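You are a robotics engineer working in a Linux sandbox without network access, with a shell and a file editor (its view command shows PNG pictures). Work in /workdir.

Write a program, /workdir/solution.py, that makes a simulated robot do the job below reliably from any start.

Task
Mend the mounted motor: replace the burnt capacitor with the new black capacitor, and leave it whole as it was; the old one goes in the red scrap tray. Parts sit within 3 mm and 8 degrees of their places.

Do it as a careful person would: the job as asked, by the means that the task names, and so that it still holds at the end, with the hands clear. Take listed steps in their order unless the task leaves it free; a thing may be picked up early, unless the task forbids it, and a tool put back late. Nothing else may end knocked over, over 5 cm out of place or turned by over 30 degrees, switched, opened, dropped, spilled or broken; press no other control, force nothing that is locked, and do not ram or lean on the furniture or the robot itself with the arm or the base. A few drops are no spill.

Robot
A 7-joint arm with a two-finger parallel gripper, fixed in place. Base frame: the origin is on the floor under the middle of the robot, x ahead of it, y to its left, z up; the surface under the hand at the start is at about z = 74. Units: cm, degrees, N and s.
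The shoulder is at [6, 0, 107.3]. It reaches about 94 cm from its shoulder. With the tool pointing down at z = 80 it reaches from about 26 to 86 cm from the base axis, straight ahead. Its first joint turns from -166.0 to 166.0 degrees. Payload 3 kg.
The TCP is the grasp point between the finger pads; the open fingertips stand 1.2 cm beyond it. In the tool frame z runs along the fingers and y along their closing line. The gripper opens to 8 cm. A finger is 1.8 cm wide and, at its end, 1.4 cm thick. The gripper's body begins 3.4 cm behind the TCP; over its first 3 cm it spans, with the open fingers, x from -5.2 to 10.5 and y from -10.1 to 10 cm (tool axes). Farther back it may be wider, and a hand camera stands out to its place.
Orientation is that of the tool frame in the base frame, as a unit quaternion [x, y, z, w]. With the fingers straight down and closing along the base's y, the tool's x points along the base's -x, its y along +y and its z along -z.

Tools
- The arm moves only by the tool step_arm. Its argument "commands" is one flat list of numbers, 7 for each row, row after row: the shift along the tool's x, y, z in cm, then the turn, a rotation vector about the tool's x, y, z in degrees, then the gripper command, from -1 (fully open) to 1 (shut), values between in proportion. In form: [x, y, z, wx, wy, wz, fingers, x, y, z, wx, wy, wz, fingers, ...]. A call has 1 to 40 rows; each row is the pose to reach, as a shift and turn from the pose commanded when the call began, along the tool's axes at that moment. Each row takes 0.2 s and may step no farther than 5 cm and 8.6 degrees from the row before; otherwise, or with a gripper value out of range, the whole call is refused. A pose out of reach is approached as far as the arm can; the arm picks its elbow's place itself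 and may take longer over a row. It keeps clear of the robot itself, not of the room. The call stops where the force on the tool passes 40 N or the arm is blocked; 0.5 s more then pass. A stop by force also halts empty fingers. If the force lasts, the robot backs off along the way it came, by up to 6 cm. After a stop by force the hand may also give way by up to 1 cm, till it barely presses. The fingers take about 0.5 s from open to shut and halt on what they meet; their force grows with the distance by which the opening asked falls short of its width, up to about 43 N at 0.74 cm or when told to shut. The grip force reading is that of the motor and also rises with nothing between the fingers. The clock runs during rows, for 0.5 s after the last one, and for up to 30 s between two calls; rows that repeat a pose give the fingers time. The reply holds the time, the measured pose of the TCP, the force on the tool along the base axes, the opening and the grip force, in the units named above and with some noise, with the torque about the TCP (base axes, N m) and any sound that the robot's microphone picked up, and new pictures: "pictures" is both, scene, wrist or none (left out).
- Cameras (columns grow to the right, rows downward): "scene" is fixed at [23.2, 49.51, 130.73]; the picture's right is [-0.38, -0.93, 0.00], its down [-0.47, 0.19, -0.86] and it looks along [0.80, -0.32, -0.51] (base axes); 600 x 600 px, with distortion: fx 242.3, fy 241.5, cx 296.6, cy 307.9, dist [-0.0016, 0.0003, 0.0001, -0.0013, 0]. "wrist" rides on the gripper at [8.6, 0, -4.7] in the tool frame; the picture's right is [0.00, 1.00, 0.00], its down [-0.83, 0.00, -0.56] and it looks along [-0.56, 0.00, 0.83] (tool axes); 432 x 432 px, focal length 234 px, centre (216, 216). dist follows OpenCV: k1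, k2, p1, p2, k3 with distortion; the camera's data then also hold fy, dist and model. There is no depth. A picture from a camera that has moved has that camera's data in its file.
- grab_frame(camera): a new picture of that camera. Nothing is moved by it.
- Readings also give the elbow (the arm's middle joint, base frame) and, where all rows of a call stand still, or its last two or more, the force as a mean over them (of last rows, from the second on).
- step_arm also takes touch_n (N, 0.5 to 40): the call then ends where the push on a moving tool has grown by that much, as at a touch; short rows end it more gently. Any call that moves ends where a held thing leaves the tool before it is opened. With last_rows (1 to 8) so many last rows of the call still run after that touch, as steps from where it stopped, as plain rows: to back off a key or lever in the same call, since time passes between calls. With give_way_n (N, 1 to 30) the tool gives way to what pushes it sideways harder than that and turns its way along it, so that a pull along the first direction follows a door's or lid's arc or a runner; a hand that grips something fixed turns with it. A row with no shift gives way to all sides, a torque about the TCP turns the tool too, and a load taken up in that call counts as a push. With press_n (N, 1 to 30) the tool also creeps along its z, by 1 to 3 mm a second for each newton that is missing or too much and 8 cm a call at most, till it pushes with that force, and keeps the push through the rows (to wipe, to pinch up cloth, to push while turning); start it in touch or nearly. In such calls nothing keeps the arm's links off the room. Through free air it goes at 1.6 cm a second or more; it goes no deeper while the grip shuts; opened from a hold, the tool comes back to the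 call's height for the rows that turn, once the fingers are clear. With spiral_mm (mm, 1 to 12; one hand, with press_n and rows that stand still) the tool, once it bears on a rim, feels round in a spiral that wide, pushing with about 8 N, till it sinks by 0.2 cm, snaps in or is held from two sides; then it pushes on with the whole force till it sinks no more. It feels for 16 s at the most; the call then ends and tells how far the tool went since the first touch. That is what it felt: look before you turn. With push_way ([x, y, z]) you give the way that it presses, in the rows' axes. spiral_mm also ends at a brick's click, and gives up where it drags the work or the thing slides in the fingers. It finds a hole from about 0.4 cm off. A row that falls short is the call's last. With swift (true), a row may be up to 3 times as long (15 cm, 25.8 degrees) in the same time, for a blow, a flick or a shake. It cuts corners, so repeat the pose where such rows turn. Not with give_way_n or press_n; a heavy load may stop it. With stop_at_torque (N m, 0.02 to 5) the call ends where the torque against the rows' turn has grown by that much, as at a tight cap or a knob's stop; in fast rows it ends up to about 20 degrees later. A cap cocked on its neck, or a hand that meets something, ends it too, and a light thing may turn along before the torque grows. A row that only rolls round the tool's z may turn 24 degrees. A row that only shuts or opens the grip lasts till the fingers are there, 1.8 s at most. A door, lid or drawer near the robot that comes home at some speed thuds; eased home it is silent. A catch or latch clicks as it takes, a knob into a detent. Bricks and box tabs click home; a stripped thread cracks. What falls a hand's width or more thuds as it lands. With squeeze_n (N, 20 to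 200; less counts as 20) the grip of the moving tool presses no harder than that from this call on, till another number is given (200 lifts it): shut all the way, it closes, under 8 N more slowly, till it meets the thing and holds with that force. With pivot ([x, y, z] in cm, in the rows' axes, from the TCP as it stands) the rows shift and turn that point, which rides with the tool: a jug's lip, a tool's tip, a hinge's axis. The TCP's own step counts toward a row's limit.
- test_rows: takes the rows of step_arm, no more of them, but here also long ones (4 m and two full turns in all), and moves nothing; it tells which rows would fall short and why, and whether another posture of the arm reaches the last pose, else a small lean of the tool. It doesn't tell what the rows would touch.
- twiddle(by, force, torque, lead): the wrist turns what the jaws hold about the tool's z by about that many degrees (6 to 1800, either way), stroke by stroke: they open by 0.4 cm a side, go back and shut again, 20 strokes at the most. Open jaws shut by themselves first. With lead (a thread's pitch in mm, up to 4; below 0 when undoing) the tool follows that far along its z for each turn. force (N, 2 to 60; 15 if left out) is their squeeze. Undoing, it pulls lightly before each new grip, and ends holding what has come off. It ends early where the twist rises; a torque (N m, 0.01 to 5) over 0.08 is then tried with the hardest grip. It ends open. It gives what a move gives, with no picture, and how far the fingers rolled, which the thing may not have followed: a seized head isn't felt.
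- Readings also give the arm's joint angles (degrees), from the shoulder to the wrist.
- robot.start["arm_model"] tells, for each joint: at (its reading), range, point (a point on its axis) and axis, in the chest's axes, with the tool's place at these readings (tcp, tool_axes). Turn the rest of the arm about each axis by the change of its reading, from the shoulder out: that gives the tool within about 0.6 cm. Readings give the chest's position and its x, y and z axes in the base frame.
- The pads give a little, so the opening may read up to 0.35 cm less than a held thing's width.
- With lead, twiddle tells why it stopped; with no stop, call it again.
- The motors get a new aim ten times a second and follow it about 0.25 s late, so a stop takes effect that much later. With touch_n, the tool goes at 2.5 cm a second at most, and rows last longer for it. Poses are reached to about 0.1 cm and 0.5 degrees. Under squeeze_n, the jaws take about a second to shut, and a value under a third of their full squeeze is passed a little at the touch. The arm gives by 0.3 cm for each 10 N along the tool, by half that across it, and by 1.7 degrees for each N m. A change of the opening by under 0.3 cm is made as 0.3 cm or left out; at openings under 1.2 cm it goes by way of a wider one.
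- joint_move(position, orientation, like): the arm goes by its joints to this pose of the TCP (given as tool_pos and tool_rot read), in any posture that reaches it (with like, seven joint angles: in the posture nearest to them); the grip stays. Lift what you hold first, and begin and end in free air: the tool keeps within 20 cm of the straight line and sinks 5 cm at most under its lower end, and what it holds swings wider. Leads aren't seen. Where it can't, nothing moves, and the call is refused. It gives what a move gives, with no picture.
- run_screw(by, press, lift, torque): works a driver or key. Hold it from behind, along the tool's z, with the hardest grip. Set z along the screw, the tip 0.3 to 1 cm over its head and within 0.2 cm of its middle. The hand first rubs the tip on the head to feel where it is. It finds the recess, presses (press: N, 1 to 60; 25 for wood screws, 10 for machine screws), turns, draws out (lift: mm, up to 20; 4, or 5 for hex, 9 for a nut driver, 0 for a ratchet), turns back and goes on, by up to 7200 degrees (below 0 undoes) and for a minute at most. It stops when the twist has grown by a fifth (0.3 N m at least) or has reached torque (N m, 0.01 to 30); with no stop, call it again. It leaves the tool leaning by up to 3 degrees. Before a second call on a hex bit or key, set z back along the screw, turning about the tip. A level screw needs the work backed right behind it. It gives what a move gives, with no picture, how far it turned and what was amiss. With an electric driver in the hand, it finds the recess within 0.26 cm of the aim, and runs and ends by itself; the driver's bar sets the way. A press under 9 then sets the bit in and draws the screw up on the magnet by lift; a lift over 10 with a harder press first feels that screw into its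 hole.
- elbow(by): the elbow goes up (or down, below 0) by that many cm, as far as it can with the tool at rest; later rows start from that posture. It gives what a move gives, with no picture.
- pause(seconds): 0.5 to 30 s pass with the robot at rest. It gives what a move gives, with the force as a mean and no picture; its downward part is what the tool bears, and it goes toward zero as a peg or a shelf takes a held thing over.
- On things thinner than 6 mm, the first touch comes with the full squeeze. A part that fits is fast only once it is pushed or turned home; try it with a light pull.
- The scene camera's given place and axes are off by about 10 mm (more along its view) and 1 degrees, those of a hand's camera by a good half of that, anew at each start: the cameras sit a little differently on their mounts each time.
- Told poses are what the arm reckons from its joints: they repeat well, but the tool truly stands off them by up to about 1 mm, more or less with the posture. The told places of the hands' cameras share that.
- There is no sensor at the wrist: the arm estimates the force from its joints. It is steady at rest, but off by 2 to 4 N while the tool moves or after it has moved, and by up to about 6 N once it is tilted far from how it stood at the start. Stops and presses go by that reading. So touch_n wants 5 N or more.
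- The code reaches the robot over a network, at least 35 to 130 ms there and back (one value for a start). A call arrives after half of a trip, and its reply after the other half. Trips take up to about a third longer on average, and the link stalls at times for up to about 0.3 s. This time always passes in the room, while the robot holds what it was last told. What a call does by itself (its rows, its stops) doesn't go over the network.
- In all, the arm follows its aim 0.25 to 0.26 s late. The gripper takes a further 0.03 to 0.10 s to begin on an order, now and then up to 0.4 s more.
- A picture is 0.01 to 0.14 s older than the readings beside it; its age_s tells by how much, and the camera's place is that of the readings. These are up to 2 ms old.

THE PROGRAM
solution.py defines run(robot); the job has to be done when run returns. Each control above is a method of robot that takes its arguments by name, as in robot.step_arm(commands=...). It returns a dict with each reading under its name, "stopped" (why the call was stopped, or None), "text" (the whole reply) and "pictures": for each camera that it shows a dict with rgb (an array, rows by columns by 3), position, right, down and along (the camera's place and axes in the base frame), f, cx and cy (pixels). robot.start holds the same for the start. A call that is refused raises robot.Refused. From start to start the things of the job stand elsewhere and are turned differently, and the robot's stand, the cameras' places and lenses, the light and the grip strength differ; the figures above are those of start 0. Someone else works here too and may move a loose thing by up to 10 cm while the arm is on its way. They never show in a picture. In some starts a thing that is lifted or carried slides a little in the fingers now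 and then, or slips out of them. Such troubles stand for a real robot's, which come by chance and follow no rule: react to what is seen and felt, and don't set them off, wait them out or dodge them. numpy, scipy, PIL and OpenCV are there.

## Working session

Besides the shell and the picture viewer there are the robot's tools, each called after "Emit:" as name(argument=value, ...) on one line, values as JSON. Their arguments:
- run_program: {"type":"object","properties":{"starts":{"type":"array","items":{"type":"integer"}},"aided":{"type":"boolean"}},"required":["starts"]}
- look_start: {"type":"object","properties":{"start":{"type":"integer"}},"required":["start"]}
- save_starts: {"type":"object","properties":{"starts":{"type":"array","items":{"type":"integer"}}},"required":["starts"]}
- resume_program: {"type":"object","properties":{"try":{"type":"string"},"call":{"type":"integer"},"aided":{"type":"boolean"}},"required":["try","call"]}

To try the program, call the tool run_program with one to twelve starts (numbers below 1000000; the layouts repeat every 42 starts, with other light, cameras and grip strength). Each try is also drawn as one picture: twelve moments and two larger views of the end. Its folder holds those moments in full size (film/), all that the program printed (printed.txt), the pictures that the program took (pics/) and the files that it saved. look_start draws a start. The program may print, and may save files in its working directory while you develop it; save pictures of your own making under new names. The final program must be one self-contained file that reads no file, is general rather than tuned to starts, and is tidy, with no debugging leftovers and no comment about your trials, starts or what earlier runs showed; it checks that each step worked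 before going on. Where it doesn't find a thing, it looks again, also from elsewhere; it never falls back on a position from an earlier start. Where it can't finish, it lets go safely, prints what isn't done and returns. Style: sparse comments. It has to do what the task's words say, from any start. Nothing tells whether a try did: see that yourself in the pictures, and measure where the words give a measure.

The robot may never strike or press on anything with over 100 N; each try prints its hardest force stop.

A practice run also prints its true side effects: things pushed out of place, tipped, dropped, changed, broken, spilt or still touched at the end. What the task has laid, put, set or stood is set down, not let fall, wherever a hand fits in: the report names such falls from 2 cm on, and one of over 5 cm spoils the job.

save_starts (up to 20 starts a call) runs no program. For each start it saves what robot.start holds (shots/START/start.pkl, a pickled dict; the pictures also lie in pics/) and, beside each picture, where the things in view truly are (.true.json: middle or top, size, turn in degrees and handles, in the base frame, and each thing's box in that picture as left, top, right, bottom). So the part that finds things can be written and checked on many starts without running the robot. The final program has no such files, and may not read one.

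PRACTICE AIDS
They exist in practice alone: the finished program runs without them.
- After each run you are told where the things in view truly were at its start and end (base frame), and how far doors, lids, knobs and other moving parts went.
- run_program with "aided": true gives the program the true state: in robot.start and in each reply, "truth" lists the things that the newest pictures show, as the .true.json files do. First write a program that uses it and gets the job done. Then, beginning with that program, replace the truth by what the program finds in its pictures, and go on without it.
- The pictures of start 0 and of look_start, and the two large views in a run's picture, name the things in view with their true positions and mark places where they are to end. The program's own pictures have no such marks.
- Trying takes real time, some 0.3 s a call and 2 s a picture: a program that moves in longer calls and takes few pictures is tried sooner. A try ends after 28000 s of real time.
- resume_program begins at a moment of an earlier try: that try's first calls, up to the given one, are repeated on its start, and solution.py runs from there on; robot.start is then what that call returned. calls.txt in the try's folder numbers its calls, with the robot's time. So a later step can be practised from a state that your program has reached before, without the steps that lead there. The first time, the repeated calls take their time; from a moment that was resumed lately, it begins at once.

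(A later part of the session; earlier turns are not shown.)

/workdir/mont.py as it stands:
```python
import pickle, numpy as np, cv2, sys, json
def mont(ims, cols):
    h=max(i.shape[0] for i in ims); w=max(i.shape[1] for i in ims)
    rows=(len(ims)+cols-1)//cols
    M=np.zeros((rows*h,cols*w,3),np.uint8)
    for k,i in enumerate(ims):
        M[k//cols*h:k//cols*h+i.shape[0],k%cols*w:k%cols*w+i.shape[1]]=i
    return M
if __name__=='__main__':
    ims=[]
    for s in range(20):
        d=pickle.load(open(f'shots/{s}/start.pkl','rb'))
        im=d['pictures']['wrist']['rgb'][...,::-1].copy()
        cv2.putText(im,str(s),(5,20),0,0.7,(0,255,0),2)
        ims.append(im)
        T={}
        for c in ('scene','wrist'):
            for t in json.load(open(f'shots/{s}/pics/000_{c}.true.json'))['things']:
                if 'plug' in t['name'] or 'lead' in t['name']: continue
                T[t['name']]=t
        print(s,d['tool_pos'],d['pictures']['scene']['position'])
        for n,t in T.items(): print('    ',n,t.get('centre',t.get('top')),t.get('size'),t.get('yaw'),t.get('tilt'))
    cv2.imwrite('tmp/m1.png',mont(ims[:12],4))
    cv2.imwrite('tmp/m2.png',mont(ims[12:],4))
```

```bash
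cd /workdir; cat src/b2_bench.py src/b3_parts.py
```

```text
def find_plate(views):
    """The likeliest place of the motor's plate: a bluish oblong with wood round it."""
    inside = shell([8, 4, 0], 0.8) + [4.5, 0, 0.4]
    inside = inside[(inside[:, 0] < -2.5) | (abs(inside[:, 1]) > 3.5)]
    around = np.r_[grid([-5], np.arange(-4, 4.1, 0.4), [0]), grid(np.arange(-4, 9.0), [-5.6, 5.6], [0])]
    spots = grid(np.arange(-20, 90.0), np.arange(-90, 90.0), [TABLE_Z])
    blues = [blur(ramp(view.pale, 0.4, 0.8), 1.5) for view in views]
    spots = spots[lookup(blur(blues[-1], 12), views[-1].project(spots)) > 0.15]
    best = 0.0, None
    for yaw in range(-80, 81, 5) if len(spots) else ():
        places = poses(np.c_[spots, yaw + bearing(poses(np.c_[spots, 0 * spots])), 0 * spots[:, :2]])
        score = 0
        for view, blue in zip(views, blues):
            pixels = view.project(apply(places, inside))
            score += (np.sqrt(lookup(blue, pixels).mean(1)) * (1 - lookup(view.wood, pixels).mean(1)) ** 3
                      * lookup(view.wood, view.project(apply(places, around))).mean(1)) / len(views)
        if score.max() > best[0]:
            best = score.max(), places[score.argmax()]
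    return best


def find_edges(image, pixels, normals, reach):
    """How far along each normal the image falls most steeply, and by how much."""
    steps = np.arange(-reach - 1, reach + 1.01, 0.25)
    profile = lookup(image, pixels[:, None] + normals[:, None] * steps[:, None])
    fall = profile[:, :-8] - profile[:, 8:]
    steps, peak = steps[4:-4], fall.argmax(1)
    weight = np.maximum(fall - 0.6 * fall.max(1, keepdims=True), 0) * (abs(steps - steps[peak, None]) < 2) + 1e-9
    return weight @ steps / weight.sum(1), fall.max(1)


def landmarks(width):
    """Edges as points, outward normals and directions: the plate's, the block's holes' and the fingertips'."""
    plate = [[x, 4.5 * side, 0.4, 0, side, 0] for x in np.arange(-3, 12.1, 0.5) for side in (1, -1)]
    plate += [[4.5 + 8.5 * side, y, 0.4, side, 0, 0] for y in np.arange(-3.5, 3.6, 0.25) for side in (1, -1)]
    circle = [(np.cos(turn), np.sin(turn)) for turn in np.radians(range(0, 360, 30))]
    holes = [[-3 + 0.31 * c, y + 0.31 * s, 1.1, c, s, 0] for y in (-13.4, -11.6) for c, s in circle]
    tips = [[0.9, side * (width / 2 + y), 1.0, 0, 0, 1] for y in np.arange(0.3, 0.8, 0.04) for side in (1, -1)]
    groups = zip(map(np.array, (plate, holes, tips)), ([0, 0, 1], [0, 0, 1], [1, 0, 0]))
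    return [(rows[:, :3], rows[:, 3:], np.cross(rows[:, 3:], up)) for rows, up in groups]


def calibrate(views, bench):
    """Fits the camera's seat on the hand and the bench's pose; also counts the points that fit on the holes."""
    spread = np.array([0.8, 0.8, 0.8, 1, 1, 1, 3, 3, 0.1, 10, 0.02, 0.03, 0.06])
    marks = [(view, kind, *group) for view in views for kind, group in enumerate(landmarks(view.width))]

    def frame(p, view, kind):
        return inv(view.told @ pose(*p[:6])) @ (view.tool if kind == 2 else bench @ pose(*p[6:10]))

    def misfits(p):
        return [((view.pixels(apply(frame(p, view, kind), points + p[10 + kind] * normals)) - found) * way).sum(1)
                for view, kind, points, normals, found, way in matches]

    p = np.zeros(13)
    for reach in (18, 12, 6, 3, 2, 1.5):
        matches = []
        for view, kind, points, normals, along in marks:
            local, marked = frame(p, view, kind), points + p[10 + kind] * normals
            pixels = view.pixels(apply(local, marked))
            way = (view.pixels(apply(local, marked + 0.1 * along)) - pixels)[:, ::-1] * [1, -1]
            way /= norm(way, axis=1, keepdims=True)
            image = -view.plain.mean(2) if kind else blur(view.plain[..., 2] - view.plain[..., 0], 0.6)
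            shift, fall = find_edges(image, pixels, way, (reach, min(reach, 2.5), 3 * reach)[kind])
            found = pixels + way * shift[:, None]
            keep = (fall > 0.08) & (lookup(view.wood, found + 4 * way) > 0.5) & (kind == 0 or reach < 6)
            if kind == 0:
                eye = inv(local)[:3, 3]
                tall = [box(np.eye(4), [-2.3, -3.1, 0.5], [2.3, 3.1, 5.8]), box(np.eye(4), [5.7, -3.3, 0.5], [12.3, 3.3, 6])]
                keep &= (((eye - points) * normals).sum(1) < 2) & (free_share(eye, points, tall) == 1)
            matches.append((view, kind, points[keep], normals[keep], found[keep], way[keep]))
        p = least_squares(lambda q: np.concatenate(misfits(q) + [0.3 * q / spread]), p,
                          loss="cauchy", f_scale=max(reach / 5, 0.4), x_scale=spread).x
    calibrate.info = p, misfits(p), matches
    return pose(*p[:6]), bench @ pose(*p[6:10]), (abs(np.concatenate(misfits(p)[1::3])) < 0.8).sum()
# The print on both broad faces of a capacitor, in cells of 0.8 by 1 mm.
LABEL = """
......................................
...-++......+++++-...........-++++++-.
..++#+......+#----....--...-.-##----..
..--#+......##++-.....+#-.+#--#+......
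....#+......##+##+....+#-.+#--##++++..
....#+......--.-##....+#-.+#--##++++..
...-#+-..--.++--##....+#--+#--#+......
..+####+-#+.+####-....-##++#--#+......
..-----..-....--........-.............
......................................
......................................
......................................
......................................
....--.---..--...--..--...--...----...
...-##-#++-++#+..+#.-#-..-##-.+#+++-..
...++#-###-#--#...#+++...+#++.#+......
..+#+#+--+##++#...+##-...####-++..-...
..--+#-###++##+...-##...-#--#+-###+...
........--..--..................--....
......................................
""".split()
LABEL_POINTS = np.float32([[1, 0.08 * (column - 18.5), 1.05 - 0.1 * line] for line in range(20) for column in range(38)])
LABEL_INK = np.float32([".-+#".index(cell) for cell in "".join(LABEL)])
LABEL_INK = (LABEL_INK - LABEL_INK.mean()) / LABEL_INK.std()


class Part:
    """A loose part: a block with rounded upright edges, z towards its top, y along its width."""

    def __init__(self, name, half, radius, colour, rests, below=0.0, label=0.0):
        self.name, self.half, self.colour, self.rests = name, np.array(half), colour, rests
        self.below, self.label, self.pose = below, label, None
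        x, y, z = self.half - (0.03 if label else 0)
        cut = 0.586 * radius
        corners = np.array([[x, cut - y], [x, y - cut], [x - cut, y], [cut - x, y]])
        corners = np.c_[np.r_[corners, -corners], np.zeros(8)]
        ways = np.roll(corners, -1, 0) - corners
        outward = np.cross(ways, [0, 0, 1]) / norm(ways, axis=1, keepdims=True)
        up, step = np.array([0, 0, z]), np.sqrt(np.mean(half)) / 4.5

        def cells(length):
            count = int(np.ceil(length / step))
            return (np.arange(count) + 0.5) / count

        def patch(origin, a, b, normal):
            shares = grid(cells(norm(a)), cells(norm(b)))
            return [[*(origin + s @ [a, b]), *normal, norm(a) * norm(b) / len(shares)] for s in shares]

        def line(origin, way, *normals):
            shares = cells(1.5 * norm(way))
            return [[*(origin + s * way), *way / len(shares), *normals[0], *normals[1]] for s in shares]

        faces, edges = [], []
        for k, (corner, way, normal) in enumerate(zip(corners, ways, outward)):
            faces += patch(corner - up, way, 2 * up, normal)
            edges += line(corner - up, 2 * up, normal, outward[k - 1])
            edges += line(corner + up, way, normal, up / z) + line(corner - up, way, normal, -up / z)
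        for side in (1, -1):
            faces += patch(np.array([cut / 4 - x, cut / 4 - y, side * z]), [2 * x - cut / 2, 0, 0], [0, 2 * y - cut / 2, 0], [0, 0, side])
        self.faces, self.edges = np.float32(faces), np.float32(edges)
        self.area = self.faces[:, 6].sum() / 4

    def box(self, T=None):
        return box(self.pose if T is None else T, -self.half - [0, 0, self.below], self.half)

    def bottom(self, T):
        """Height of the lowest point."""
        corners = np.r_[shell(self.half, 99), [[0, 0.9, -self.half[2] - self.below], [0, -0.9, -self.half[2] - self.below]]]
        return apply(T, corners)[..., 2].min(-1)


def black(view, body):
    neutral = ramp(abs(view.green + 0.05), 0.3, 0.18) * ramp(view.warm, -0.8, -0.6)
    return ramp(view.pale, 0.12, 0.35) * neutral, ramp(body, -0.6, -1.2) * neutral


def brown(view, body):
    dark = ramp(body - cv2.medianBlur(np.uint8(50 * view.light + 170), 101) / np.float32(50) + 3.4, -0.2, -0.6)
    foreign = np.maximum(ramp(view.pale, 0.12, 0.35), dark) * ramp(view.green, -0.35, -0.2)
    return foreign, foreign * ramp(body, -0.4, -1.0) * ramp(view.warm, -0.5, -0.3)


def grey(view, body):
    foreign = ramp(view.pale, 0.08, 0.28) * ramp(abs(view.green + 0.05), 0.3, 0.18)
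    return foreign, foreign * ramp(view.pale, 0.8, 0.65) * ramp(body, -1.6, -1.1)


def red(view, body):
    return (ramp(view.green, -0.15, -0.3) * ramp(view.warm, 0.2, 0.5),) * 2


class Evidence:
    """What a view says about the pose of a part near a place, given the boxes of all else that is known."""

    def __init__(self, view, part, place, known):
        self.view, self.part = view, part
        self.distance = norm(place - view.camera[:3, 3])
        self.scale = view.focal / self.distance
        size = int(0.2 * self.scale) * 2 + 3
        body = cv2.morphologyEx(view.light, cv2.MORPH_OPEN, np.ones((size, size)))
        foreign, alike = part.colour(view, body)
        near = view.nearness(known.values(), 0.12)
        unsure = view.nearness([b for name, b in known.items() if name not in ("plate", "block", "tray")], 0.12)
        fingers = view.nearness(finger_boxes(view.tool, view.width), 0.12)
        area = np.where(near > 0, 0.6 * (2 * alike - 1), foreign * (1.3 + 0.7 * alike) - 1) * (unsure + fingers == 0)
        smooth = blur(view.plain, 0.6)
        across, down = (cv2.Sobel(smooth, -1, *order) / 8 for order in ((1, 0), (0, 1)))
        turned = np.dstack([(across ** 2 - down ** 2).mean(2), 2 * (across * down).mean(2)])
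        power = norm(turned, axis=2)
        strongest = np.sqrt(cv2.dilate(power, np.ones((5, 5)))) + 0.012 * blur(smooth.mean(2), 2) + 0.004
        self.near = np.maximum(near, fingers)
        self.sharp = np.dstack([area, turned / strongest[..., None] ** 2, np.minimum(view.light - body, 1.2)])
        self.focus(0)

    def focus(self, softness):
        sigma = softness * self.scale
        self.image = blur(self.sharp, sigma) if sigma > 0.5 else self.sharp
        self.gain = np.sqrt(1 + sigma ** 2)

    def read(self, local):
        pixels = self.view.pixels(local)
        return pixels, lookup(self.image, pixels), lookup(self.near, pixels) * local[..., 2] < 1

    def terms(self, places):
        """How well the outline is filled, the edges are met and the label is matched, for a stack of poses."""
        local = np.float32(inv(self.view.camera) @ places)
        eye = -(local[:, None, :3, 3] @ local[:, :3, :3])[:, 0]
        faces, edges = self.part.faces, self.part.edges

        def facing(points, normals):
            return eye @ normals.T - (points * normals).sum(1)

        points = apply(local, faces[:, :3])
        _, values, seen = self.read(points)
        weight = np.maximum(facing(faces[:, :3], faces[:, 3:6]), 0) * faces[:, 6] / np.maximum(points[..., 2], 1) ** 3
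        filled = (weight * values[..., 0] * seen).sum(1) * self.distance ** 2 / self.part.area

        pixels, values, seen = self.read(apply(local, edges[:, :3]))
        du, dv = np.moveaxis(self.view.pixels(apply(local, edges[:, :3] + edges[:, 3:6])) - pixels, -1, 0)
        one, other = facing(edges[:, :3], edges[:, 6:9]) > 0, facing(edges[:, :3], edges[:, 9:]) > 0
        weight = (one ^ other) + np.float32(0.5) * (one & other) * (edges[:, 11] != 0)
        length = np.hypot(du, dv) + 1e-6
        met = self.gain * (values[..., 1] * (dv ** 2 - du ** 2) - values[..., 2] * 2 * du * dv) / length - 0.2 * length
        met = (weight * met * seen).sum(1) / (2 * np.sqrt(self.part.area) * self.scale)

        if not self.part.label:
            return filled, met, 0 * met
        local[:, :3, :2] *= np.sign(eye[:, :1, None])
        _, values, seen = self.read(apply(local, LABEL_POINTS))
        ink = (values[..., 3] - values[..., 3].mean(1, keepdims=True)) * seen
        matched = ink @ LABEL_INK / np.sqrt((ink ** 2).mean(1) + 0.003) / len(LABEL_INK)
        return filled, met, self.part.label * matched * ramp((abs(eye[:, 0]) - 1) / norm(eye, axis=1), 0.1, 0.5)


def judge(evidence, places):
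    return np.concatenate([sum(sum(e.terms(places[k:k + 300])) for e in evidence) / len(evidence)
                           for k in range(0, len(places), 300)])


def refine(evidence, place, spread, axes=np.eye(4), softness=(0.25, 0.12, 0)):
    """Improves a pose by a shrinking random search; spread is in cm and degrees along the given axes."""
    random = np.random.default_rng(0)
    part, spread = evidence[0].part, np.array(spread, float)
    pivot = pose(*place[:3, 3])
    pivot[:3, :3] = axes[:3, :3]
    mean, scatter = np.zeros(6), np.eye(6)
    for level in softness:
        for e in evidence:
            e.focus(level)
        for _ in range(5):
            steps = random.multivariate_normal(mean, scatter, 25 * np.count_nonzero(spread))
            places = pivot @ poses(steps * spread) @ inv(pivot) @ place
            scores = judge(evidence, places) - 2 * np.maximum(TABLE_Z - 0.15 - part.bottom(places), 0)
            best = steps[np.argsort(-scores)[:len(steps) // 7]]
            scatter = 0.3 * scatter + 0.7 * (best - mean).T @ (best - mean) / len(best)
            mean = best.mean(0)
    place = pivot @ pose(*mean * spread) @ inv(pivot) @ place
    return judge(evidence, place[None])[0], place


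def support(spots, known):
    """The height of what is known to be under each spot."""
    height = np.full(len(spots), TABLE_Z)
    for name, (T, half) in known.items():
        over = (abs(apply(inv(T), spots)[:, :2]) < half[:2]).all(1)
        height[over] = np.maximum(height[over], TABLE_Z + 0.4 if name == "tray" else T[2, 3] + half[2])
    return height


def settle_fit(evidence, place):
    """Fits a pose that rests level, and a leaning one where that fits clearly better."""
    level = refine(evidence, place, [0.4, 0.4, 0, 6, 0, 0])
    free = refine(evidence, level[1], [0.4, 0.4, 0.4, 8, 10, 10])
    free = refine(evidence, free[1], [0.15, 0.15, 0.15, 3, 3, 3], softness=(0.1, 0))
    return free if free[0] > level[0] + 0.1 else level


def search(part, views, known, spots):
    """The best fitting pose of a part near any of the spots, with its score."""
    spots = np.c_[spots[:, :2], support(spots, known) + part.half.min()]
    evidence = [Evidence(view, part, spots.mean(0), known) for view in views]
    heat = sum(lookup(blur(e.sharp[..., 0].clip(-0.3), 0.5 * part.half.mean() * e.scale), e.view.project(spots)) for e in evidence)
    offsets = np.linspace(-1, 1, 5) * 0.6 * part.half.max()
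    guesses = []
    for _ in range(3):
        spot = spots[heat.argmax()]
        if heat.max() < 0.05:
            break
        heat[norm(spots - spot, axis=1) < 2 * part.half.max()] = -1
        evidence = [Evidence(view, part, spot, known) for view in views]
        for e in evidence:
            e.focus(0.25)
        for pitch, roll in part.rests:
            places = poses(grid(spot[0] + offsets, spot[1] + offsets, [0], range(0, 360 if pitch or roll % 180 else 180, 15), [pitch], [roll]))
            places[:, 2, 3] = support(places[:, :3, 3], known) - part.bottom(places)
            scores = judge(evidence, places)
            for _ in range(3):
                best = places[scores.argmax()]
                guesses.append((scores.max(), best, evidence))
                scores[(places[:, :3, :3] * best[:3, :3]).sum((1, 2)) > 2] = -9
    guesses = sorted(guesses, key=lambda guess: -guess[0])[:8]
    guesses = [(*refine(evidence, place, [0.4, 0.4, 0.2, 6, 5, 5]), place, evidence) for _, place, evidence in guesses]
    guesses = sorted(guesses, key=lambda guess: -guess[0])[:3]
    return max([settle_fit(evidence, place) for _, _, place, evidence in guesses] + [(0.0, None)], key=lambda fit: fit[0])


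UPRIGHT, FLAT, ON_EDGE, UPSIDE_DOWN = (0, 0), (-90, 0), (0, 90), (0, 180)


def make_parts():
    any_way = FLAT, ON_EDGE, UPSIDE_DOWN
    return (Part("new", (1.0, 1.9, 1.5), 0.15, black, any_way, below=0.9, label=1.0),
            Part("old", (1.0, 1.9, 1.5), 0.15, brown, any_way, below=0.9, label=0.5),
            Part("cover", (2.0, 2.8, 2.35), 0.5, grey, (UPRIGHT,) + any_way),
            Part("tray", (5.5, 5.0, 1.5), 1.2, red, (UPRIGHT,)))
```

```bash
cd /workdir; cat src/c_arm.py dev.py; cat solution.py
```

```text
class Setback(Exception):
    """A step went wrong and may be tried again."""


def wrist_angles(T):
    """Yaw, pitch and roll of the tool, the yaw unwrapped to the range of the last joint."""
    yaw, pitch, roll = angles(T @ DOWN)
    middle = bearing(T) + 45
    return np.array([middle + (yaw - middle + 180) % 360 - 180, pitch, roll])


def between(A, B, step, turn=7.5):
    """The poses on the way from A to B."""
    a, b = np.r_[A[:3, 3], wrist_angles(A)], np.r_[B[:3, 3], wrist_angles(B)]
    sweep = np.hypot(abs(b[3] - a[3]) + abs(b[5] - a[5]), b[4] - a[4])
    count = int(np.ceil(max(norm(b[:3] - a[:3]) / step, sweep / turn, 1)))
    return [hand(*(a + (b - a) * k / count)) for k in range(1, count + 1)]


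def row(start, T, fingers):
    step = inv(start) @ T
    return [*step[:3, 3], *Rotation.from_matrix(step[:3, :3]).as_rotvec(degrees=True), fingers]


class Arm:
    def __init__(self, robot):
        self.robot = robot
        self.fingers = -1.0
        self.held = None
        self.read(robot.start)

    def read(self, reply):
        self.reply = reply
        self.pose = pose(*reply["tool_pos"])
        self.pose[:3, :3] = Rotation.from_quat(reply["tool_rot"]).as_matrix()
        self.width = reply["gripper_width"]

    def send(self, rows, **options):
        self.read(self.robot.step_arm(commands=[float(v) for r in rows for v in r], **options))
        if self.held and ("left" in (self.reply["stopped"] or "") or self.width < self.held - 0.6):
            self.held = None
            raise Setback("the part slipped out of the fingers")
        return self.reply["stopped"]

    def follow(self, poses, **options):
        """Runs through the poses; returns why the arm stopped early, if it did."""
        while poses:
            count = 1
            while count < min(len(poses), 40) and gap(self.pose, poses[count])[1] < 165:
                count += 1
            stopped = self.send([row(self.pose, T, self.fingers) for T in poses[:count]], **options)
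            if stopped:
                return stopped
            poses = poses[count:]
        return None

    def move(self, *stations, step=4.0):
        poses = []
        for A, B in zip((self.pose,) + stations, stations):
            poses += between(A, B, step) + [B]
        stopped = self.follow(poses)
        if stopped or gap(self.pose, stations[-1])[0] > 1.0:
            raise Setback(f"the arm did not arrive: {stopped}")

    def settle(self, T):
        for _ in range(3):
            far, turn = gap(self.pose, T)
            if far < 0.06 and turn < 0.3:
                break
            self.follow(between(self.pose, T, 1.0) + [T])

    def feel(self, T, force=7.0, step=0.4):
        """Moves slowly towards T; tells whether something was touched on the way."""
        return bool(self.follow(between(self.pose, T, step, 2.0), touch_n=force))

    def open(self, width=8.0):
        self.held = None
        self.fingers = 1 - width / 4
        self.send([[0] * 6 + [self.fingers]] * 2)

    def shut(self, width):
        self.fingers = 1.0
        self.send([[0] * 6 + [1.0]] * 3)
        if abs(self.width - width + 0.1) > 0.4:
            raise Setback(f"the fingers closed to {self.width} cm instead of {width} cm")
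        self.held = self.width
import sys; sys.path.insert(0,"/workdir")
import pickle,glob,json,sys,time,os
import numpy as np
from mont import mont
for f in sorted(glob.glob('/workdir/src/*.py')): exec(compile(open(f).read(),f,'exec'))
np.set_printoptions(suppress=True,linewidth=170,precision=3)
def truthB(s):
    th={}
    for c in ('scene','wrist'):
        for t in json.load(open(f'/workdir/shots/{s}/pics/000_{c}.true.json'))['things']: th[t['name']]=t
    c=th['grey capacitor cover']; return pose(c['centre'][0],c['centre'][1],74,c['yaw']+90),th
def toolpose(d):
    T=pose(*d['tool_pos']); T[:3,:3]=Rotation.from_quat(d['tool_rot']).as_matrix(); return T
def show(ims,cols,name='v'): cv2.imwrite(f'/workdir/tmp/{name}.png',mont(ims,cols))
def bgr(v,s=1): return cv2.resize(np.uint8(v.rgb[...,::-1]),None,fx=s,fy=s,interpolation=cv2.INTER_CUBIC)
def dots(im,uv,s=1,col=(0,255,0),r=1):
    for q in np.reshape(uv,(-1,2)):
        if np.all(abs(q)<3000): cv2.circle(im,tuple(np.round((q+.5)*s-.5).astype(int).tolist()),r,col,-1) if r else im.__setitem__(tuple(np.clip(np.round((q[::-1]+.5)*s-.5).astype(int),0,len(im)-1)),col)
    return im
RUNS=['012_start8']+[f'013_start{k}' for k in (19,4,11,22,17,6,26,14,10,1)]
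def loadrun(r): return pickle.load(open(f'/workdir/runs/{r}/log.pkl','rb'))
def gimg(x,lo=0,hi=1): return cv2.cvtColor(np.uint8(np.clip((x-lo)/(hi-lo),0,1)*255),cv2.COLOR_GRAY2BGR)
def wire(im,v,part,T,s=1,col=(0,255,0)):
    e=part.edges; eye=apply(inv(T),v.camera[:3,3]); a=((eye-e[:,:3])*e[:,6:9]).sum(1)>0; b=((eye-e[:,:3])*e[:,9:]).sum(1)>0
    dots(im,v.project(apply(T,e[(a^b)|(a&b&(e[:,11]!=0)),:3])),s,col,0)
    return dots(im,v.project(apply(T,[[0,.9,-part.half[2]-part.below],[0,-.9,-part.half[2]-part.below]])),s,(0,0,255),1)
def crop(im,v,T,s=1,r=100):
    c=np.round((v.project(T[:3,3])+.5)*s).astype(int); im=np.pad(im,((r,r),(r,r),(0,0))); c=np.clip(c,0,432*s)
    return im[c[1]:c[1]+2*r,c[0]:c[0]+2*r].copy()
def tag(im,t): cv2.putText(im,t,(3,12),0,.42,(0,255,255),1); return im
import pickle
for f in ('a_geom','c_arm'): exec(open(f'/workdir/src/{f}.py').read())
def looking(B,x,y,z,dist,yaw=0,pitch=0):
    T=B@hand(x,y,z,yaw,pitch)
    return T@pose(*(-LENS-SIGHT*dist))
LOG=open('log.txt','w')
def print(*a): LOG.write(' '.join(map(str,a))+'\n'); LOG.flush()
def run(robot):
    a=Arm(robot); log=[]; TR={}
    def upd(o):
        for t in o.get('truth',[]): TR[t['name']]=t
    upd(robot.start)
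    def snap(name):
        o=robot.grab_frame(camera='wrist'); upd(o)
        log.append(dict(name=name,pic=o['pictures']['wrist'],tool=a.pose.copy(),w=a.width,truth=dict(TR)))
    def st(n): print(n,a.reply['tool_pos'],a.reply['ft_force'],a.width,a.reply['joint angles'],(a.reply['stopped'] or '')[:40],a.reply.get('heard'))
    c=TR['grey capacitor cover']; B=pose(c['centre'][0]+.05,c['centre'][1],74,c['yaw']+90)
    def capT():
        t=TR['new black capacitor']; T=pose(*t['centre'],t['yaw']+90); return T@pose(-.45)
    try:
        for n,v in dict(A=(0,-4,0,30,0,0),B=(2,-6,0,24,55,0),C=(0,0,0,24,-55,0),D=(-2,-6,0,20,0,25)).items():
            a.move(looking(B,*v)); snap('survey'+n)
        def attempt(f):
            for k in range(3):
                try: return f()
                except Setback as e: print('SETBACK',f.__name__,e); st('at'); print(a.reply['text'].split('chest axes')[1][50:]); snap('setback'); a.open(); a.move(raised(a.pose,9)); snap('setback2'); print({k:(t.get('centre'),t.get('yaw'),t.get('tilt')) for k,t in TR.items() if 'capac' in k})
            raise Setback('gave up')
        def stage():
            for k in range(3):
                C=capT(); q=inv(B)@C
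                near=abs(q[1,3])<11 and -9<q[0,3]
                best=None
                for flip in (0,180):
                    for p in (0,15,30,45,-15,-25):
                        G=C@hand(0,0,.55,flip,p); y=wrist_angles(G)[0]-bearing(G)
                        if not -105<y<195: continue
                        P=np.vstack([shell([-5.2,-10,-10],[5.2,10,-4.5],1.5),shell([-1,2.7,-3],[1,4.6,1.2],.6),shell([-1,-4.6,-3],[1,-2.7,1.2],.6),shell([7.5,-1.5,-7],[10.5,1.5,-4],1)])
                        d=min(box_distance(apply(G,P),*b).min() for b in (box(B,[6,-3,0],[12,3,6]),box(B,[8,-1,0],[10,1,9.5]),box(B,[-2,-2.8,0],[2,2.8,5.5])))
                        s=min(d,.8)*100-abs(p)*.3-abs(y)*.05
                        if best is None or s>best[0]: best=(s,G,p,flip,d)
                G=best[1]
                if k==0: a.move(pose(z=max(0,88-a.pose[2,3]))@a.pose,raised(G,13)); snap('caphigh'); a.open(5.6); a.move(raised(G,7))
                else: a.move(raised(G,6))
                snap('caphover')
                if gap(capT(),C)[0]<.2: break
            print('grasp',best[2:],np.round(q[:2,3],1))
            a.move(raised(G,2.5),step=2); a.feel(G); st('down'); snap('capat'); a.shut(3.8); H=inv(a.pose)@C
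            a.move(raised(a.pose,9 if near else 3),step=2); snap('capheld')
            P=B@pose(-17.5,-17,1,180)@inv(H)
            a.move(raised(P,9 if near else 3),raised(P,.7),step=3); a.feel(raised(P,-.6),6,.2); st('laid'); a.open(6); a.move(raised(a.pose,6)); snap('laid')
        def stand():
            if gap(capT(),B@pose(-17.5,-17,1,180))[0]>2: stage()
            G=capT()@hand(-.6,0,.62,180,52)
            a.move(raised(G,6)); snap('tilthover'); G=capT()@hand(-.6,0,.62,180,52)
            a.move(raised(G,1.5),step=2); a.feel(G); a.settle(G); snap('tiltat'); a.shut(3.8)
            a.move(raised(a.pose,4),step=2); snap('tiltheld')
            P=B@hand(-3.62,-12.5,3.2,0,-38)
            a.move(raised(P,2.5),step=2.5); snap('blockhover'); a.move(raised(P,1.4)); a.settle(raised(P,1.4)); st('hover'); snap('blockhover2')
            a.feel(raised(P,-.5),6,.15); st('in'); a.open(6); a.move(raised(a.pose,5),B@hand(-3,-12.5,10)); a.read(robot.elbow(by=25)); st('elbow'); snap('blockdone')
        attempt(stand)
        t=TR['scrap tray']; Tr=pose(*t['top'],t['yaw']); q=inv(B)@Tr
        park=B@pose(-11,-2 if norm(q[:2,3]-[-11,-2])>13 else -12,0)
        def uncover():
            a.open(); a.move(B@hand(0,0,10)); snap('coverhover'); a.move(B@hand(0,0,4.1),step=1.5); a.shut(5.6); snap('covergrip')
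            a.move(B@hand(0,0,5.6),step=.3); a.move(B@hand(0,0,9),step=1.5); snap('coverheld')
            a.move(park@hand(0,0,9),park@hand(0,0,4),step=2.5); a.feel(park@hand(0,0,2.8),6,.2); st('parked'); a.open(); a.move(park@hand(0,0,10)); snap('parked')
        attempt(uncover)
        def scrap():
            a.open(6.5); a.move(B@hand(0,0,10)); snap('oldhover'); a.move(B@hand(0,0,3.9),step=1.5); a.shut(3.8); snap('oldgrip')
            a.move(B@hand(0,0,5.4),step=.3); a.move(B@hand(0,0,8),step=1.5); snap('oldheld')
            t=TR['scrap tray']; y=t['yaw']+90; y-=90*round((y-bearing(pose(*t['top']))+10)/90); Tr=pose(*t['top'],y)
            h=13 if q[0,3]>5 and q[1,3]<0 else 7.2
            a.move(B@hand(0,0,h+.4),Tr@hand(0,0,h),step=2.5); snap('trayhover'); a.move(Tr@hand(0,0,3.8,0,-28),step=1.5); a.feel(Tr@hand(0,0,2,0,-28),6,.2); st('tray'); a.open(5); a.move(raised(a.pose,10)); snap('traydone')
        attempt(scrap)
        def plug():
            if TR['new black capacitor']['tilt']>20: stand()
            a.open(6.5); a.move(B@hand(0,0,12),B@hand(0,0,7.5)); snap('sockempty'); a.move(B@hand(-3,-12.5,9)); snap('newhover')
            c=TR['new black capacitor']['centre']; G=pose(c[0],c[1],77.1,angles(B)[0])@DOWN
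            a.move(G,step=1.5); a.settle(G); a.shut(3.8); snap('newgrip'); a.move(raised(G,3.4),step=1.5); snap('newheld')
            a.move(B@hand(0,0,6.5),step=2.5); snap('sockhover'); a.move(B@hand(0,0,5.2),step=1); a.settle(B@hand(0,0,5.2)); snap('sockhover2')
            a.send([[0]*6+[1]]*3,press_n=28,spiral_mm=3); st('plugged'); snap('plugged')
            a.send([[0,0,-.2,0,0,0,1]]*3); st('pull'); a.send([[0,0,.2,0,0,0,1]]*2)
            a.open(6.5); a.move(B@hand(0,0,10)); snap('newdone')
            a.move(looking(B,0,0,4,16,120)); snap('behind'); a.move(B@hand(0,0,12))
        attempt(plug)
        def cover():
            a.open(); a.move(park@hand(0,0,10))
            for k in range(2):
                snap('parkhover'); t=TR['grey capacitor cover']; G=pose(*t['centre'],t['yaw']+90)@hand(0,0,.95); a.move(raised(G,5))
            a.move(G,step=1.5); a.settle(G); a.shut(5.6); a.move(raised(G,5.7),step=1.5); snap('coverheld2')
            a.move(B@hand(0,0,9),step=2.5); snap('coverover'); a.move(B@hand(0,0,5.9),step=1); a.settle(B@hand(0,0,5.9)); snap('coverover2')
            a.send([[0]*6+[1]]*3,press_n=28,spiral_mm=3); st('covered'); snap('covered'); a.open(); a.move(B@hand(0,0,12)); snap('done')
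        attempt(cover)
    except Setback as e: print('FAILED',e)
    pickle.dump(dict(B=B,log=log),open('log.pkl','wb'))
```

View /workdir/start0/pics/000_scene.png

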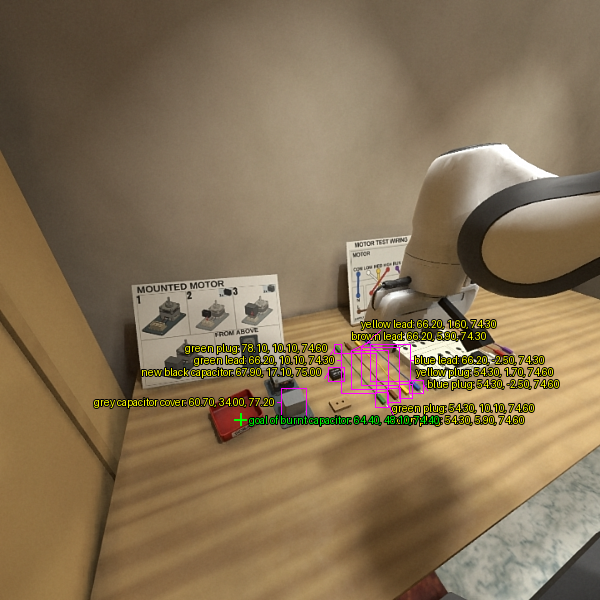

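```bash
cd /workdir; cat tmp/t14.py tmp/t15.py tmp/showlog.py mont.py; ls runs/013_start14 runs/013_start14/film; cat runs/013_start14/log.txt | cut -c1-260 | head -70; cat shots/0/pics/000_wrist.true.json | head -80
```

```text
exec(open('/workdir/dev.py').read())
cal=pickle.load(open('tmp/cal.pkl','rb')); ims=[]
new,old,cover,tray=make_parts()
for r in RUNS:
    d=loadrun(r); m,B=cal[r]; K=bench_boxes(B); K['cover']=cover.box(B@pose(z=3.15))
    V=[View(e['pic'],e['w'],m) for e in d['log'][:4]]; TR=d['log'][3]['truth']
    spots=apply(B,grid(np.arange(-28,18,.7),np.arange(-28,28,.7),[0]))
    t0=time.time(); sc,F=search(tray,V,K,spots); t=TR['scrap tray']
    print(r,'tray',round(sc,2),np.round(F[:3,3]-t['top'],2),np.round(angles(F),1),t['yaw'],t['size'],round(time.time()-t0,1)); K['tray']=tray.box(F)
    ims.append(crop(wire(bgr(V[0]),V[0],tray,F),V[0],F))
    t0=time.time(); sc,F=search(new,V,K,spots); t=TR['new black capacitor']
    dz=F[:3,2]; print('      cap',round(sc,2),np.round(apply(F,[0,0,-.45])-t['centre'],2),round((np.degrees(np.arctan2(-dz[1],-dz[0]))-t['yaw']-90+180)%360-180,1),round(np.degrees(np.arccos(dz[2])),1),t['tilt'],round(np.degrees(np.arcsin(F[2,1])),1),round(time.time()-t0,1))
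    for v in V[:3]: ims.append(crop(wire(bgr(v,3),v,new,F,3),v,F,3))
show(ims,8)
exec(open('/workdir/dev.py').read())
cal=pickle.load(open('tmp/cal.pkl','rb')); ims=[]
new,old,cover,tray=make_parts()
for r in RUNS:
    d=loadrun(r); m,B=cal[r]; K=bench_boxes(B); L={e['name']:e for e in d['log']}
    for part,names,H0,seat in ((new,('newheld','sockhover2','plugged'),DOWN@pose(z=-.5),3.4),(cover,('coverheld2','coverover2','covered'),DOWN@pose(z=-.95),3.15)):
        if names[-1] not in L: continue
        s=f'{r} {part.name}'
        for n in names:
            e=L[n]; v=View(e['pic'],e['w'],m); T=v.tool@H0@pose(.2,0,-.2,0,3); t0=time.time()
            E=[Evidence(v,part,T[:3,3],K)]; sc,F=refine(E,T,[.3,.05,.3,.5,4,.5],v.tool); sc,F=refine(E,F,[.1,.04,.1,.4,1.5,.4],v.tool,(0,0))
            H=DOWN@inv(v.tool)@F; s+=f' | {sc:.2f} {np.round(H[:3,3],2)} {np.round(angles(H),1)}'
            if n==names[1] and r in RUNS[:8]: ims.append(crop(wire(bgr(v,2),v,part,F,2),v,F,2,200))
        print(s,'| seat',np.round((inv(B)@F)[:3,3]-[0,0,seat],2),round(time.time()-t0,2))
show(ims[:12],4)
for s in range(32):
    B,th=truthB(s); o=''
    for n in ('scrap tray','new black capacitor'):
        t=th.get(n)
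        if t: q=inv(B)@pose(*t.get('top',t.get('centre')),t['yaw']); o+=f' {np.round(q[:2,3]).astype(int)} {angles(q)[0]:.0f}'
    print(s,o,end=' ;' if s%4<3 else '\n')
import sys,pickle,cv2,numpy as np
sys.path.insert(0,'/workdir')
from mont import mont
d=pickle.load(open(sys.argv[1]+'/log.pkl','rb'))
names=sys.argv[3:]
ims=[]
for i,e in enumerate(d['log']):
    if names and e['name'] not in names: continue
    im=e['pic']['rgb'][...,::-1].copy(); cv2.putText(im,f"{i} {e['name']}",(5,16),0,.55,(0,255,0),1); ims.append(im)
cv2.imwrite('/workdir/tmp/v.png',mont(ims,int(sys.argv[2])))
import pickle, numpy as np, cv2, sys, json
def mont(ims, cols):
    h=max(i.shape[0] for i in ims); w=max(i.shape[1] for i in ims)
    rows=(len(ims)+cols-1)//cols
    M=np.zeros((rows*h,cols*w,3),np.uint8)
    for k,i in enumerate(ims):
        M[k//cols*h:k//cols*h+i.shape[0],k%cols*w:k%cols*w+i.shape[1]]=i
    return M
if __name__=='__main__':
    ims=[]
    for s in range(20):
        d=pickle.load(open(f'shots/{s}/start.pkl','rb'))
        im=d['pictures']['wrist']['rgb'][...,::-1].copy()
        cv2.putText(im,str(s),(5,20),0,0.7,(0,255,0),2)
        ims.append(im)
        T={}
        for c in ('scene','wrist'):
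            for t in json.load(open(f'shots/{s}/pics/000_{c}.true.json'))['things']:
                if 'plug' in t['name'] or 'lead' in t['name']: continue
                T[t['name']]=t
        print(s,d['tool_pos'],d['pictures']['scene']['position'])
        for n,t in T.items(): print('    ',n,t.get('centre',t.get('top')),t.get('size'),t.get('yaw'),t.get('tilt'))
    cv2.imwrite('tmp/m1.png',mont(ims[:12],4))
    cv2.imwrite('tmp/m2.png',mont(ims[12:],4))
runs/013_start14:
calls.txt
film
film.png
log.pkl
log.txt
pics
printed.txt
solution.py

runs/013_start14/film:
00_0s.png
01_13s.png
02_36s.png
03_47s.png
04_60s.png
05_71s.png
06_89s.png
07_101s.png
08_115s.png
09_129s.png
10_153s.png
11_164s.png
grasp (0, 0, np.float64(2.4058250587241887)) [-13.    1.4]
down [47.81, 40.37, 75.54] [0.0, -1.0, 2.1] 5.6 [33.2, 37.7, 9.9, 117.5, -14.1, 26.2, 23.4]  None
laid [43.17, 22.06, 75.52] [-0.8, 0.9, 2.6] 3.73 [-8.8, 29.5, 29.7, 143.1, -53.7, 17.5, -110.4] stopped in row 6: the force on the tool  None
hover [57.16, 26.54, 78.72] [0.0, 0.7, -0.2] 3.8 [78.0, 50.8, -49.6, 134.3, -20.9, -22.0, 71.8]  None
in [57.1, 26.46, 77.23] [-0.6, 1.2, 1.9] 3.8 [77.3, 53.2, -48.5, 133.4, -19.6, -23.2, 72.1] stopped in row 12: the force on the tool None
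elbow [57.72, 26.52, 84.03] [0.2, -0.1, -2.0] 5.99 [19.1, 26.1, 7.9, 120.5, -6.1, 33.8, 31.5]  None
parked [49.75, 37.0, 77.31] [0.9, -1.1, 2.4] 5.6 [32.3, 34.0, 7.3, 120.5, -9.4, 26.0, 46.9] stopped in row 6: the force on the tool  None
tray [76.27, 27.6, 77.35] [0.2, 0.3, 0.8] 3.8 [27.4, 53.9, -7.9, 92.7, -15.7, 7.1, 33.6] stopped in row 7: the force on the tool  None
SETBACK plug the part slipped out of the fingers
at [60.19, 36.55, 80.54] [1.7, 0.8, -1.5] 0.0 [30.8, 39.5, 3.4, 102.8, -3.2, 37.7, 36.3] stopped in row 5: the held thing left th None
.0001, 0.0, 1.0]]
stopped in row 5: the held thing left the tool; the commanded pose is now the measured one
{'new black capacitor': ([55.7, 31.3, 75.0], 6.0, 90), 'grey capacitor cover': ([49.6, 37.0, 76.3], -90.0, 0), 'burnt capacitor': ([75.1, 27.9, 75.4], -66.0, 90)}
grasp (-15, 0, np.float64(1.902617184367771)) [-5.  -8.1]
down [55.81, 30.85, 75.5] [-0.1, 0.7, 1.6] 5.6 [4.0, 40.7, 24.2, 120.8, -5.1, 16.6, -69.0]  None
SETBACK plug the part slipped out of the fingers
at [46.83, 24.55, 84.57] [2.8, 1.7, -0.3] 0.0 [-19.9, 22.1, 46.3, 135.7, -7.0, 38.5, -124.7] stopped in row 9: the held thing left th None
0.0, 1.0]]
stopped in row 9: the held thing left the tool; the commanded pose is now the measured one
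{'new black capacitor': ([52.8, 25.0, 75.0], 77.0, 90), 'grey capacitor cover': ([49.6, 37.0, 76.3], -90.0, 0), 'burnt capacitor': ([75.1, 27.9, 75.4], -66.0, 90)}
grasp (0, 180, np.float64(2.3938864561104602)) [ -7.5 -14.1]
down [53.28, 24.89, 75.58] [0.9, 1.6, 0.1] 5.6 [9.0, 33.9, 15.9, 126.9, -23.6, 22.2, 57.6]  None
laid [43.22, 22.02, 75.61] [1.1, 1.8, 3.2] 3.73 [10.5, 25.1, 14.1, 145.6, -30.2, 11.8, 53.3] stopped in row 6: the force on the tool  None
SETBACK plug the part slipped out of the fingers
at [43.77, 22.02, 79.62] [1.5, -1.2, -3.5] 0.0 [-6.3, 42.1, 30.1, 111.9, 0.6, 79.1, 25.6] stopped in row 3: the held thing left th None
0]]
stopped in row 3: the held thing left the tool; the commanded pose is now the measured one
{'new black capacitor': ([44.5, 21.2, 75.0], 140.0, 90), 'grey capacitor cover': ([49.6, 37.0, 76.3], -90.0, 0), 'burnt capacitor': ([75.1, 27.9, 75.4], -66.0, 90)}
FAILED gave up
{"time_s": 0.0, "things": [{"name": "new black capacitor", "centre": [67.9, 17.1, 75.0], "size": [3.8, 2.0, 3.9], "yaw": -90.0, "tilt": 90, "foot_top_z": [74.0, 76.0], "box": [202, 237, 223, 256]}, {"name": "grey capacitor cover", "centre": [60.7, 34.0, 77.2], "size": [5.6, 4.0, 4.7], "yaw": -90.0, "tilt": 0, "foot_top_z": [74.8, 79.5], "box": [292, 207, 340, 244]}, {"name": "scrap tray", "top": [64.4, 48.1, 74.4], "size": [10.4, 9.4], "yaw": -79.0}, {"name": "green plug", "centre": [54.3, 10.1, 74.6], "size": [1.2, 1.2, 5.0], "yaw": 90.0, "tilt": 90, "foot_top_z": [74.0, 75.2], "box": [163, 168, 173, 198]}, {"name": "brown plug", "centre": [54.3, 5.9, 74.6], "size": [1.2, 1.2, 5.0], "yaw": 90.0, "tilt": 90, "foot_top_z": [74.0, 75.2], "box": [136, 168, 148, 198]}, {"name": "yellow plug", "centre": [54.3, 1.7, 74.6], "size": [1.2, 1.2, 5.0], "yaw": 90.0, "tilt": 90, "foot_top_z":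 [74.0, 75.2], "box": [109, 168, 122, 198]}, {"name": "blue plug", "centre": [54.3, -2.5, 74.6], "size": [1.2, 1.2, 5.0], "yaw": 90.0, "tilt": 90, "foot_top_z": [74.0, 75.2], "box": [82, 168, 97, 198]}, {"name": "green lead", "centre": [66.2, 10.1, 74.3], "corners": [[56.6, 10.1, 74.6], [56.6, 10.1, 74.6], [75.8, 10.1, 74.6], [75.8, 10.1, 74.6]], "top_z": 74.6, "box": [169, 198, 181, 275]}, {"name": "brown lead", "centre": [66.2, 5.9, 74.3], "corners": [[56.6, 5.9, 74.6], [56.6, 5.9, 74.6], [75.8, 5.9, 74.6], [75.8, 5.9, 74.6]], "top_z": 74.6, "box": [144, 197, 161, 275]}, {"name": "yellow lead", "centre": [66.2, 1.6, 74.3], "corners": [[56.6, 1.7, 74.6], [56.6, 1.7, 74.6], [75.8, 1.7, 74.6], [75.8, 1.7, 74.6]], "top_z": 74.6, "box": [118, 198, 141, 275]}, {"name": "blue lead", "centre": [66.2, -2.5, 74.3], "corners": [[56.6, -2.5, 74.6], [56.6, -2.5, 74.6], [75.8, -2.5, 74.6], [75.8, -2.5, 74.6]], "top_z": 74.6, "box": [93, 197, 121, 275]}, {"name": "green plug", "centre": [78.1, 10.1, 74.6], "size": [1.2, 1.2, 5.0], "yaw": 90.0, "tilt": 90, "foot_top_z": [74.0, 75.2], "box": [177, 274, 184, 290]}]}
```

```bash
cd /workdir; python tmp/showlog.py runs/013_start10 5 surveyA surveyB caphover capheld laid tilthover tiltheld blockhover2 blockdone coverhover parked oldhover trayhover traydone sockempty newhover sockhover2 newdone parkhover coverover2
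```

```text
(no output)
```

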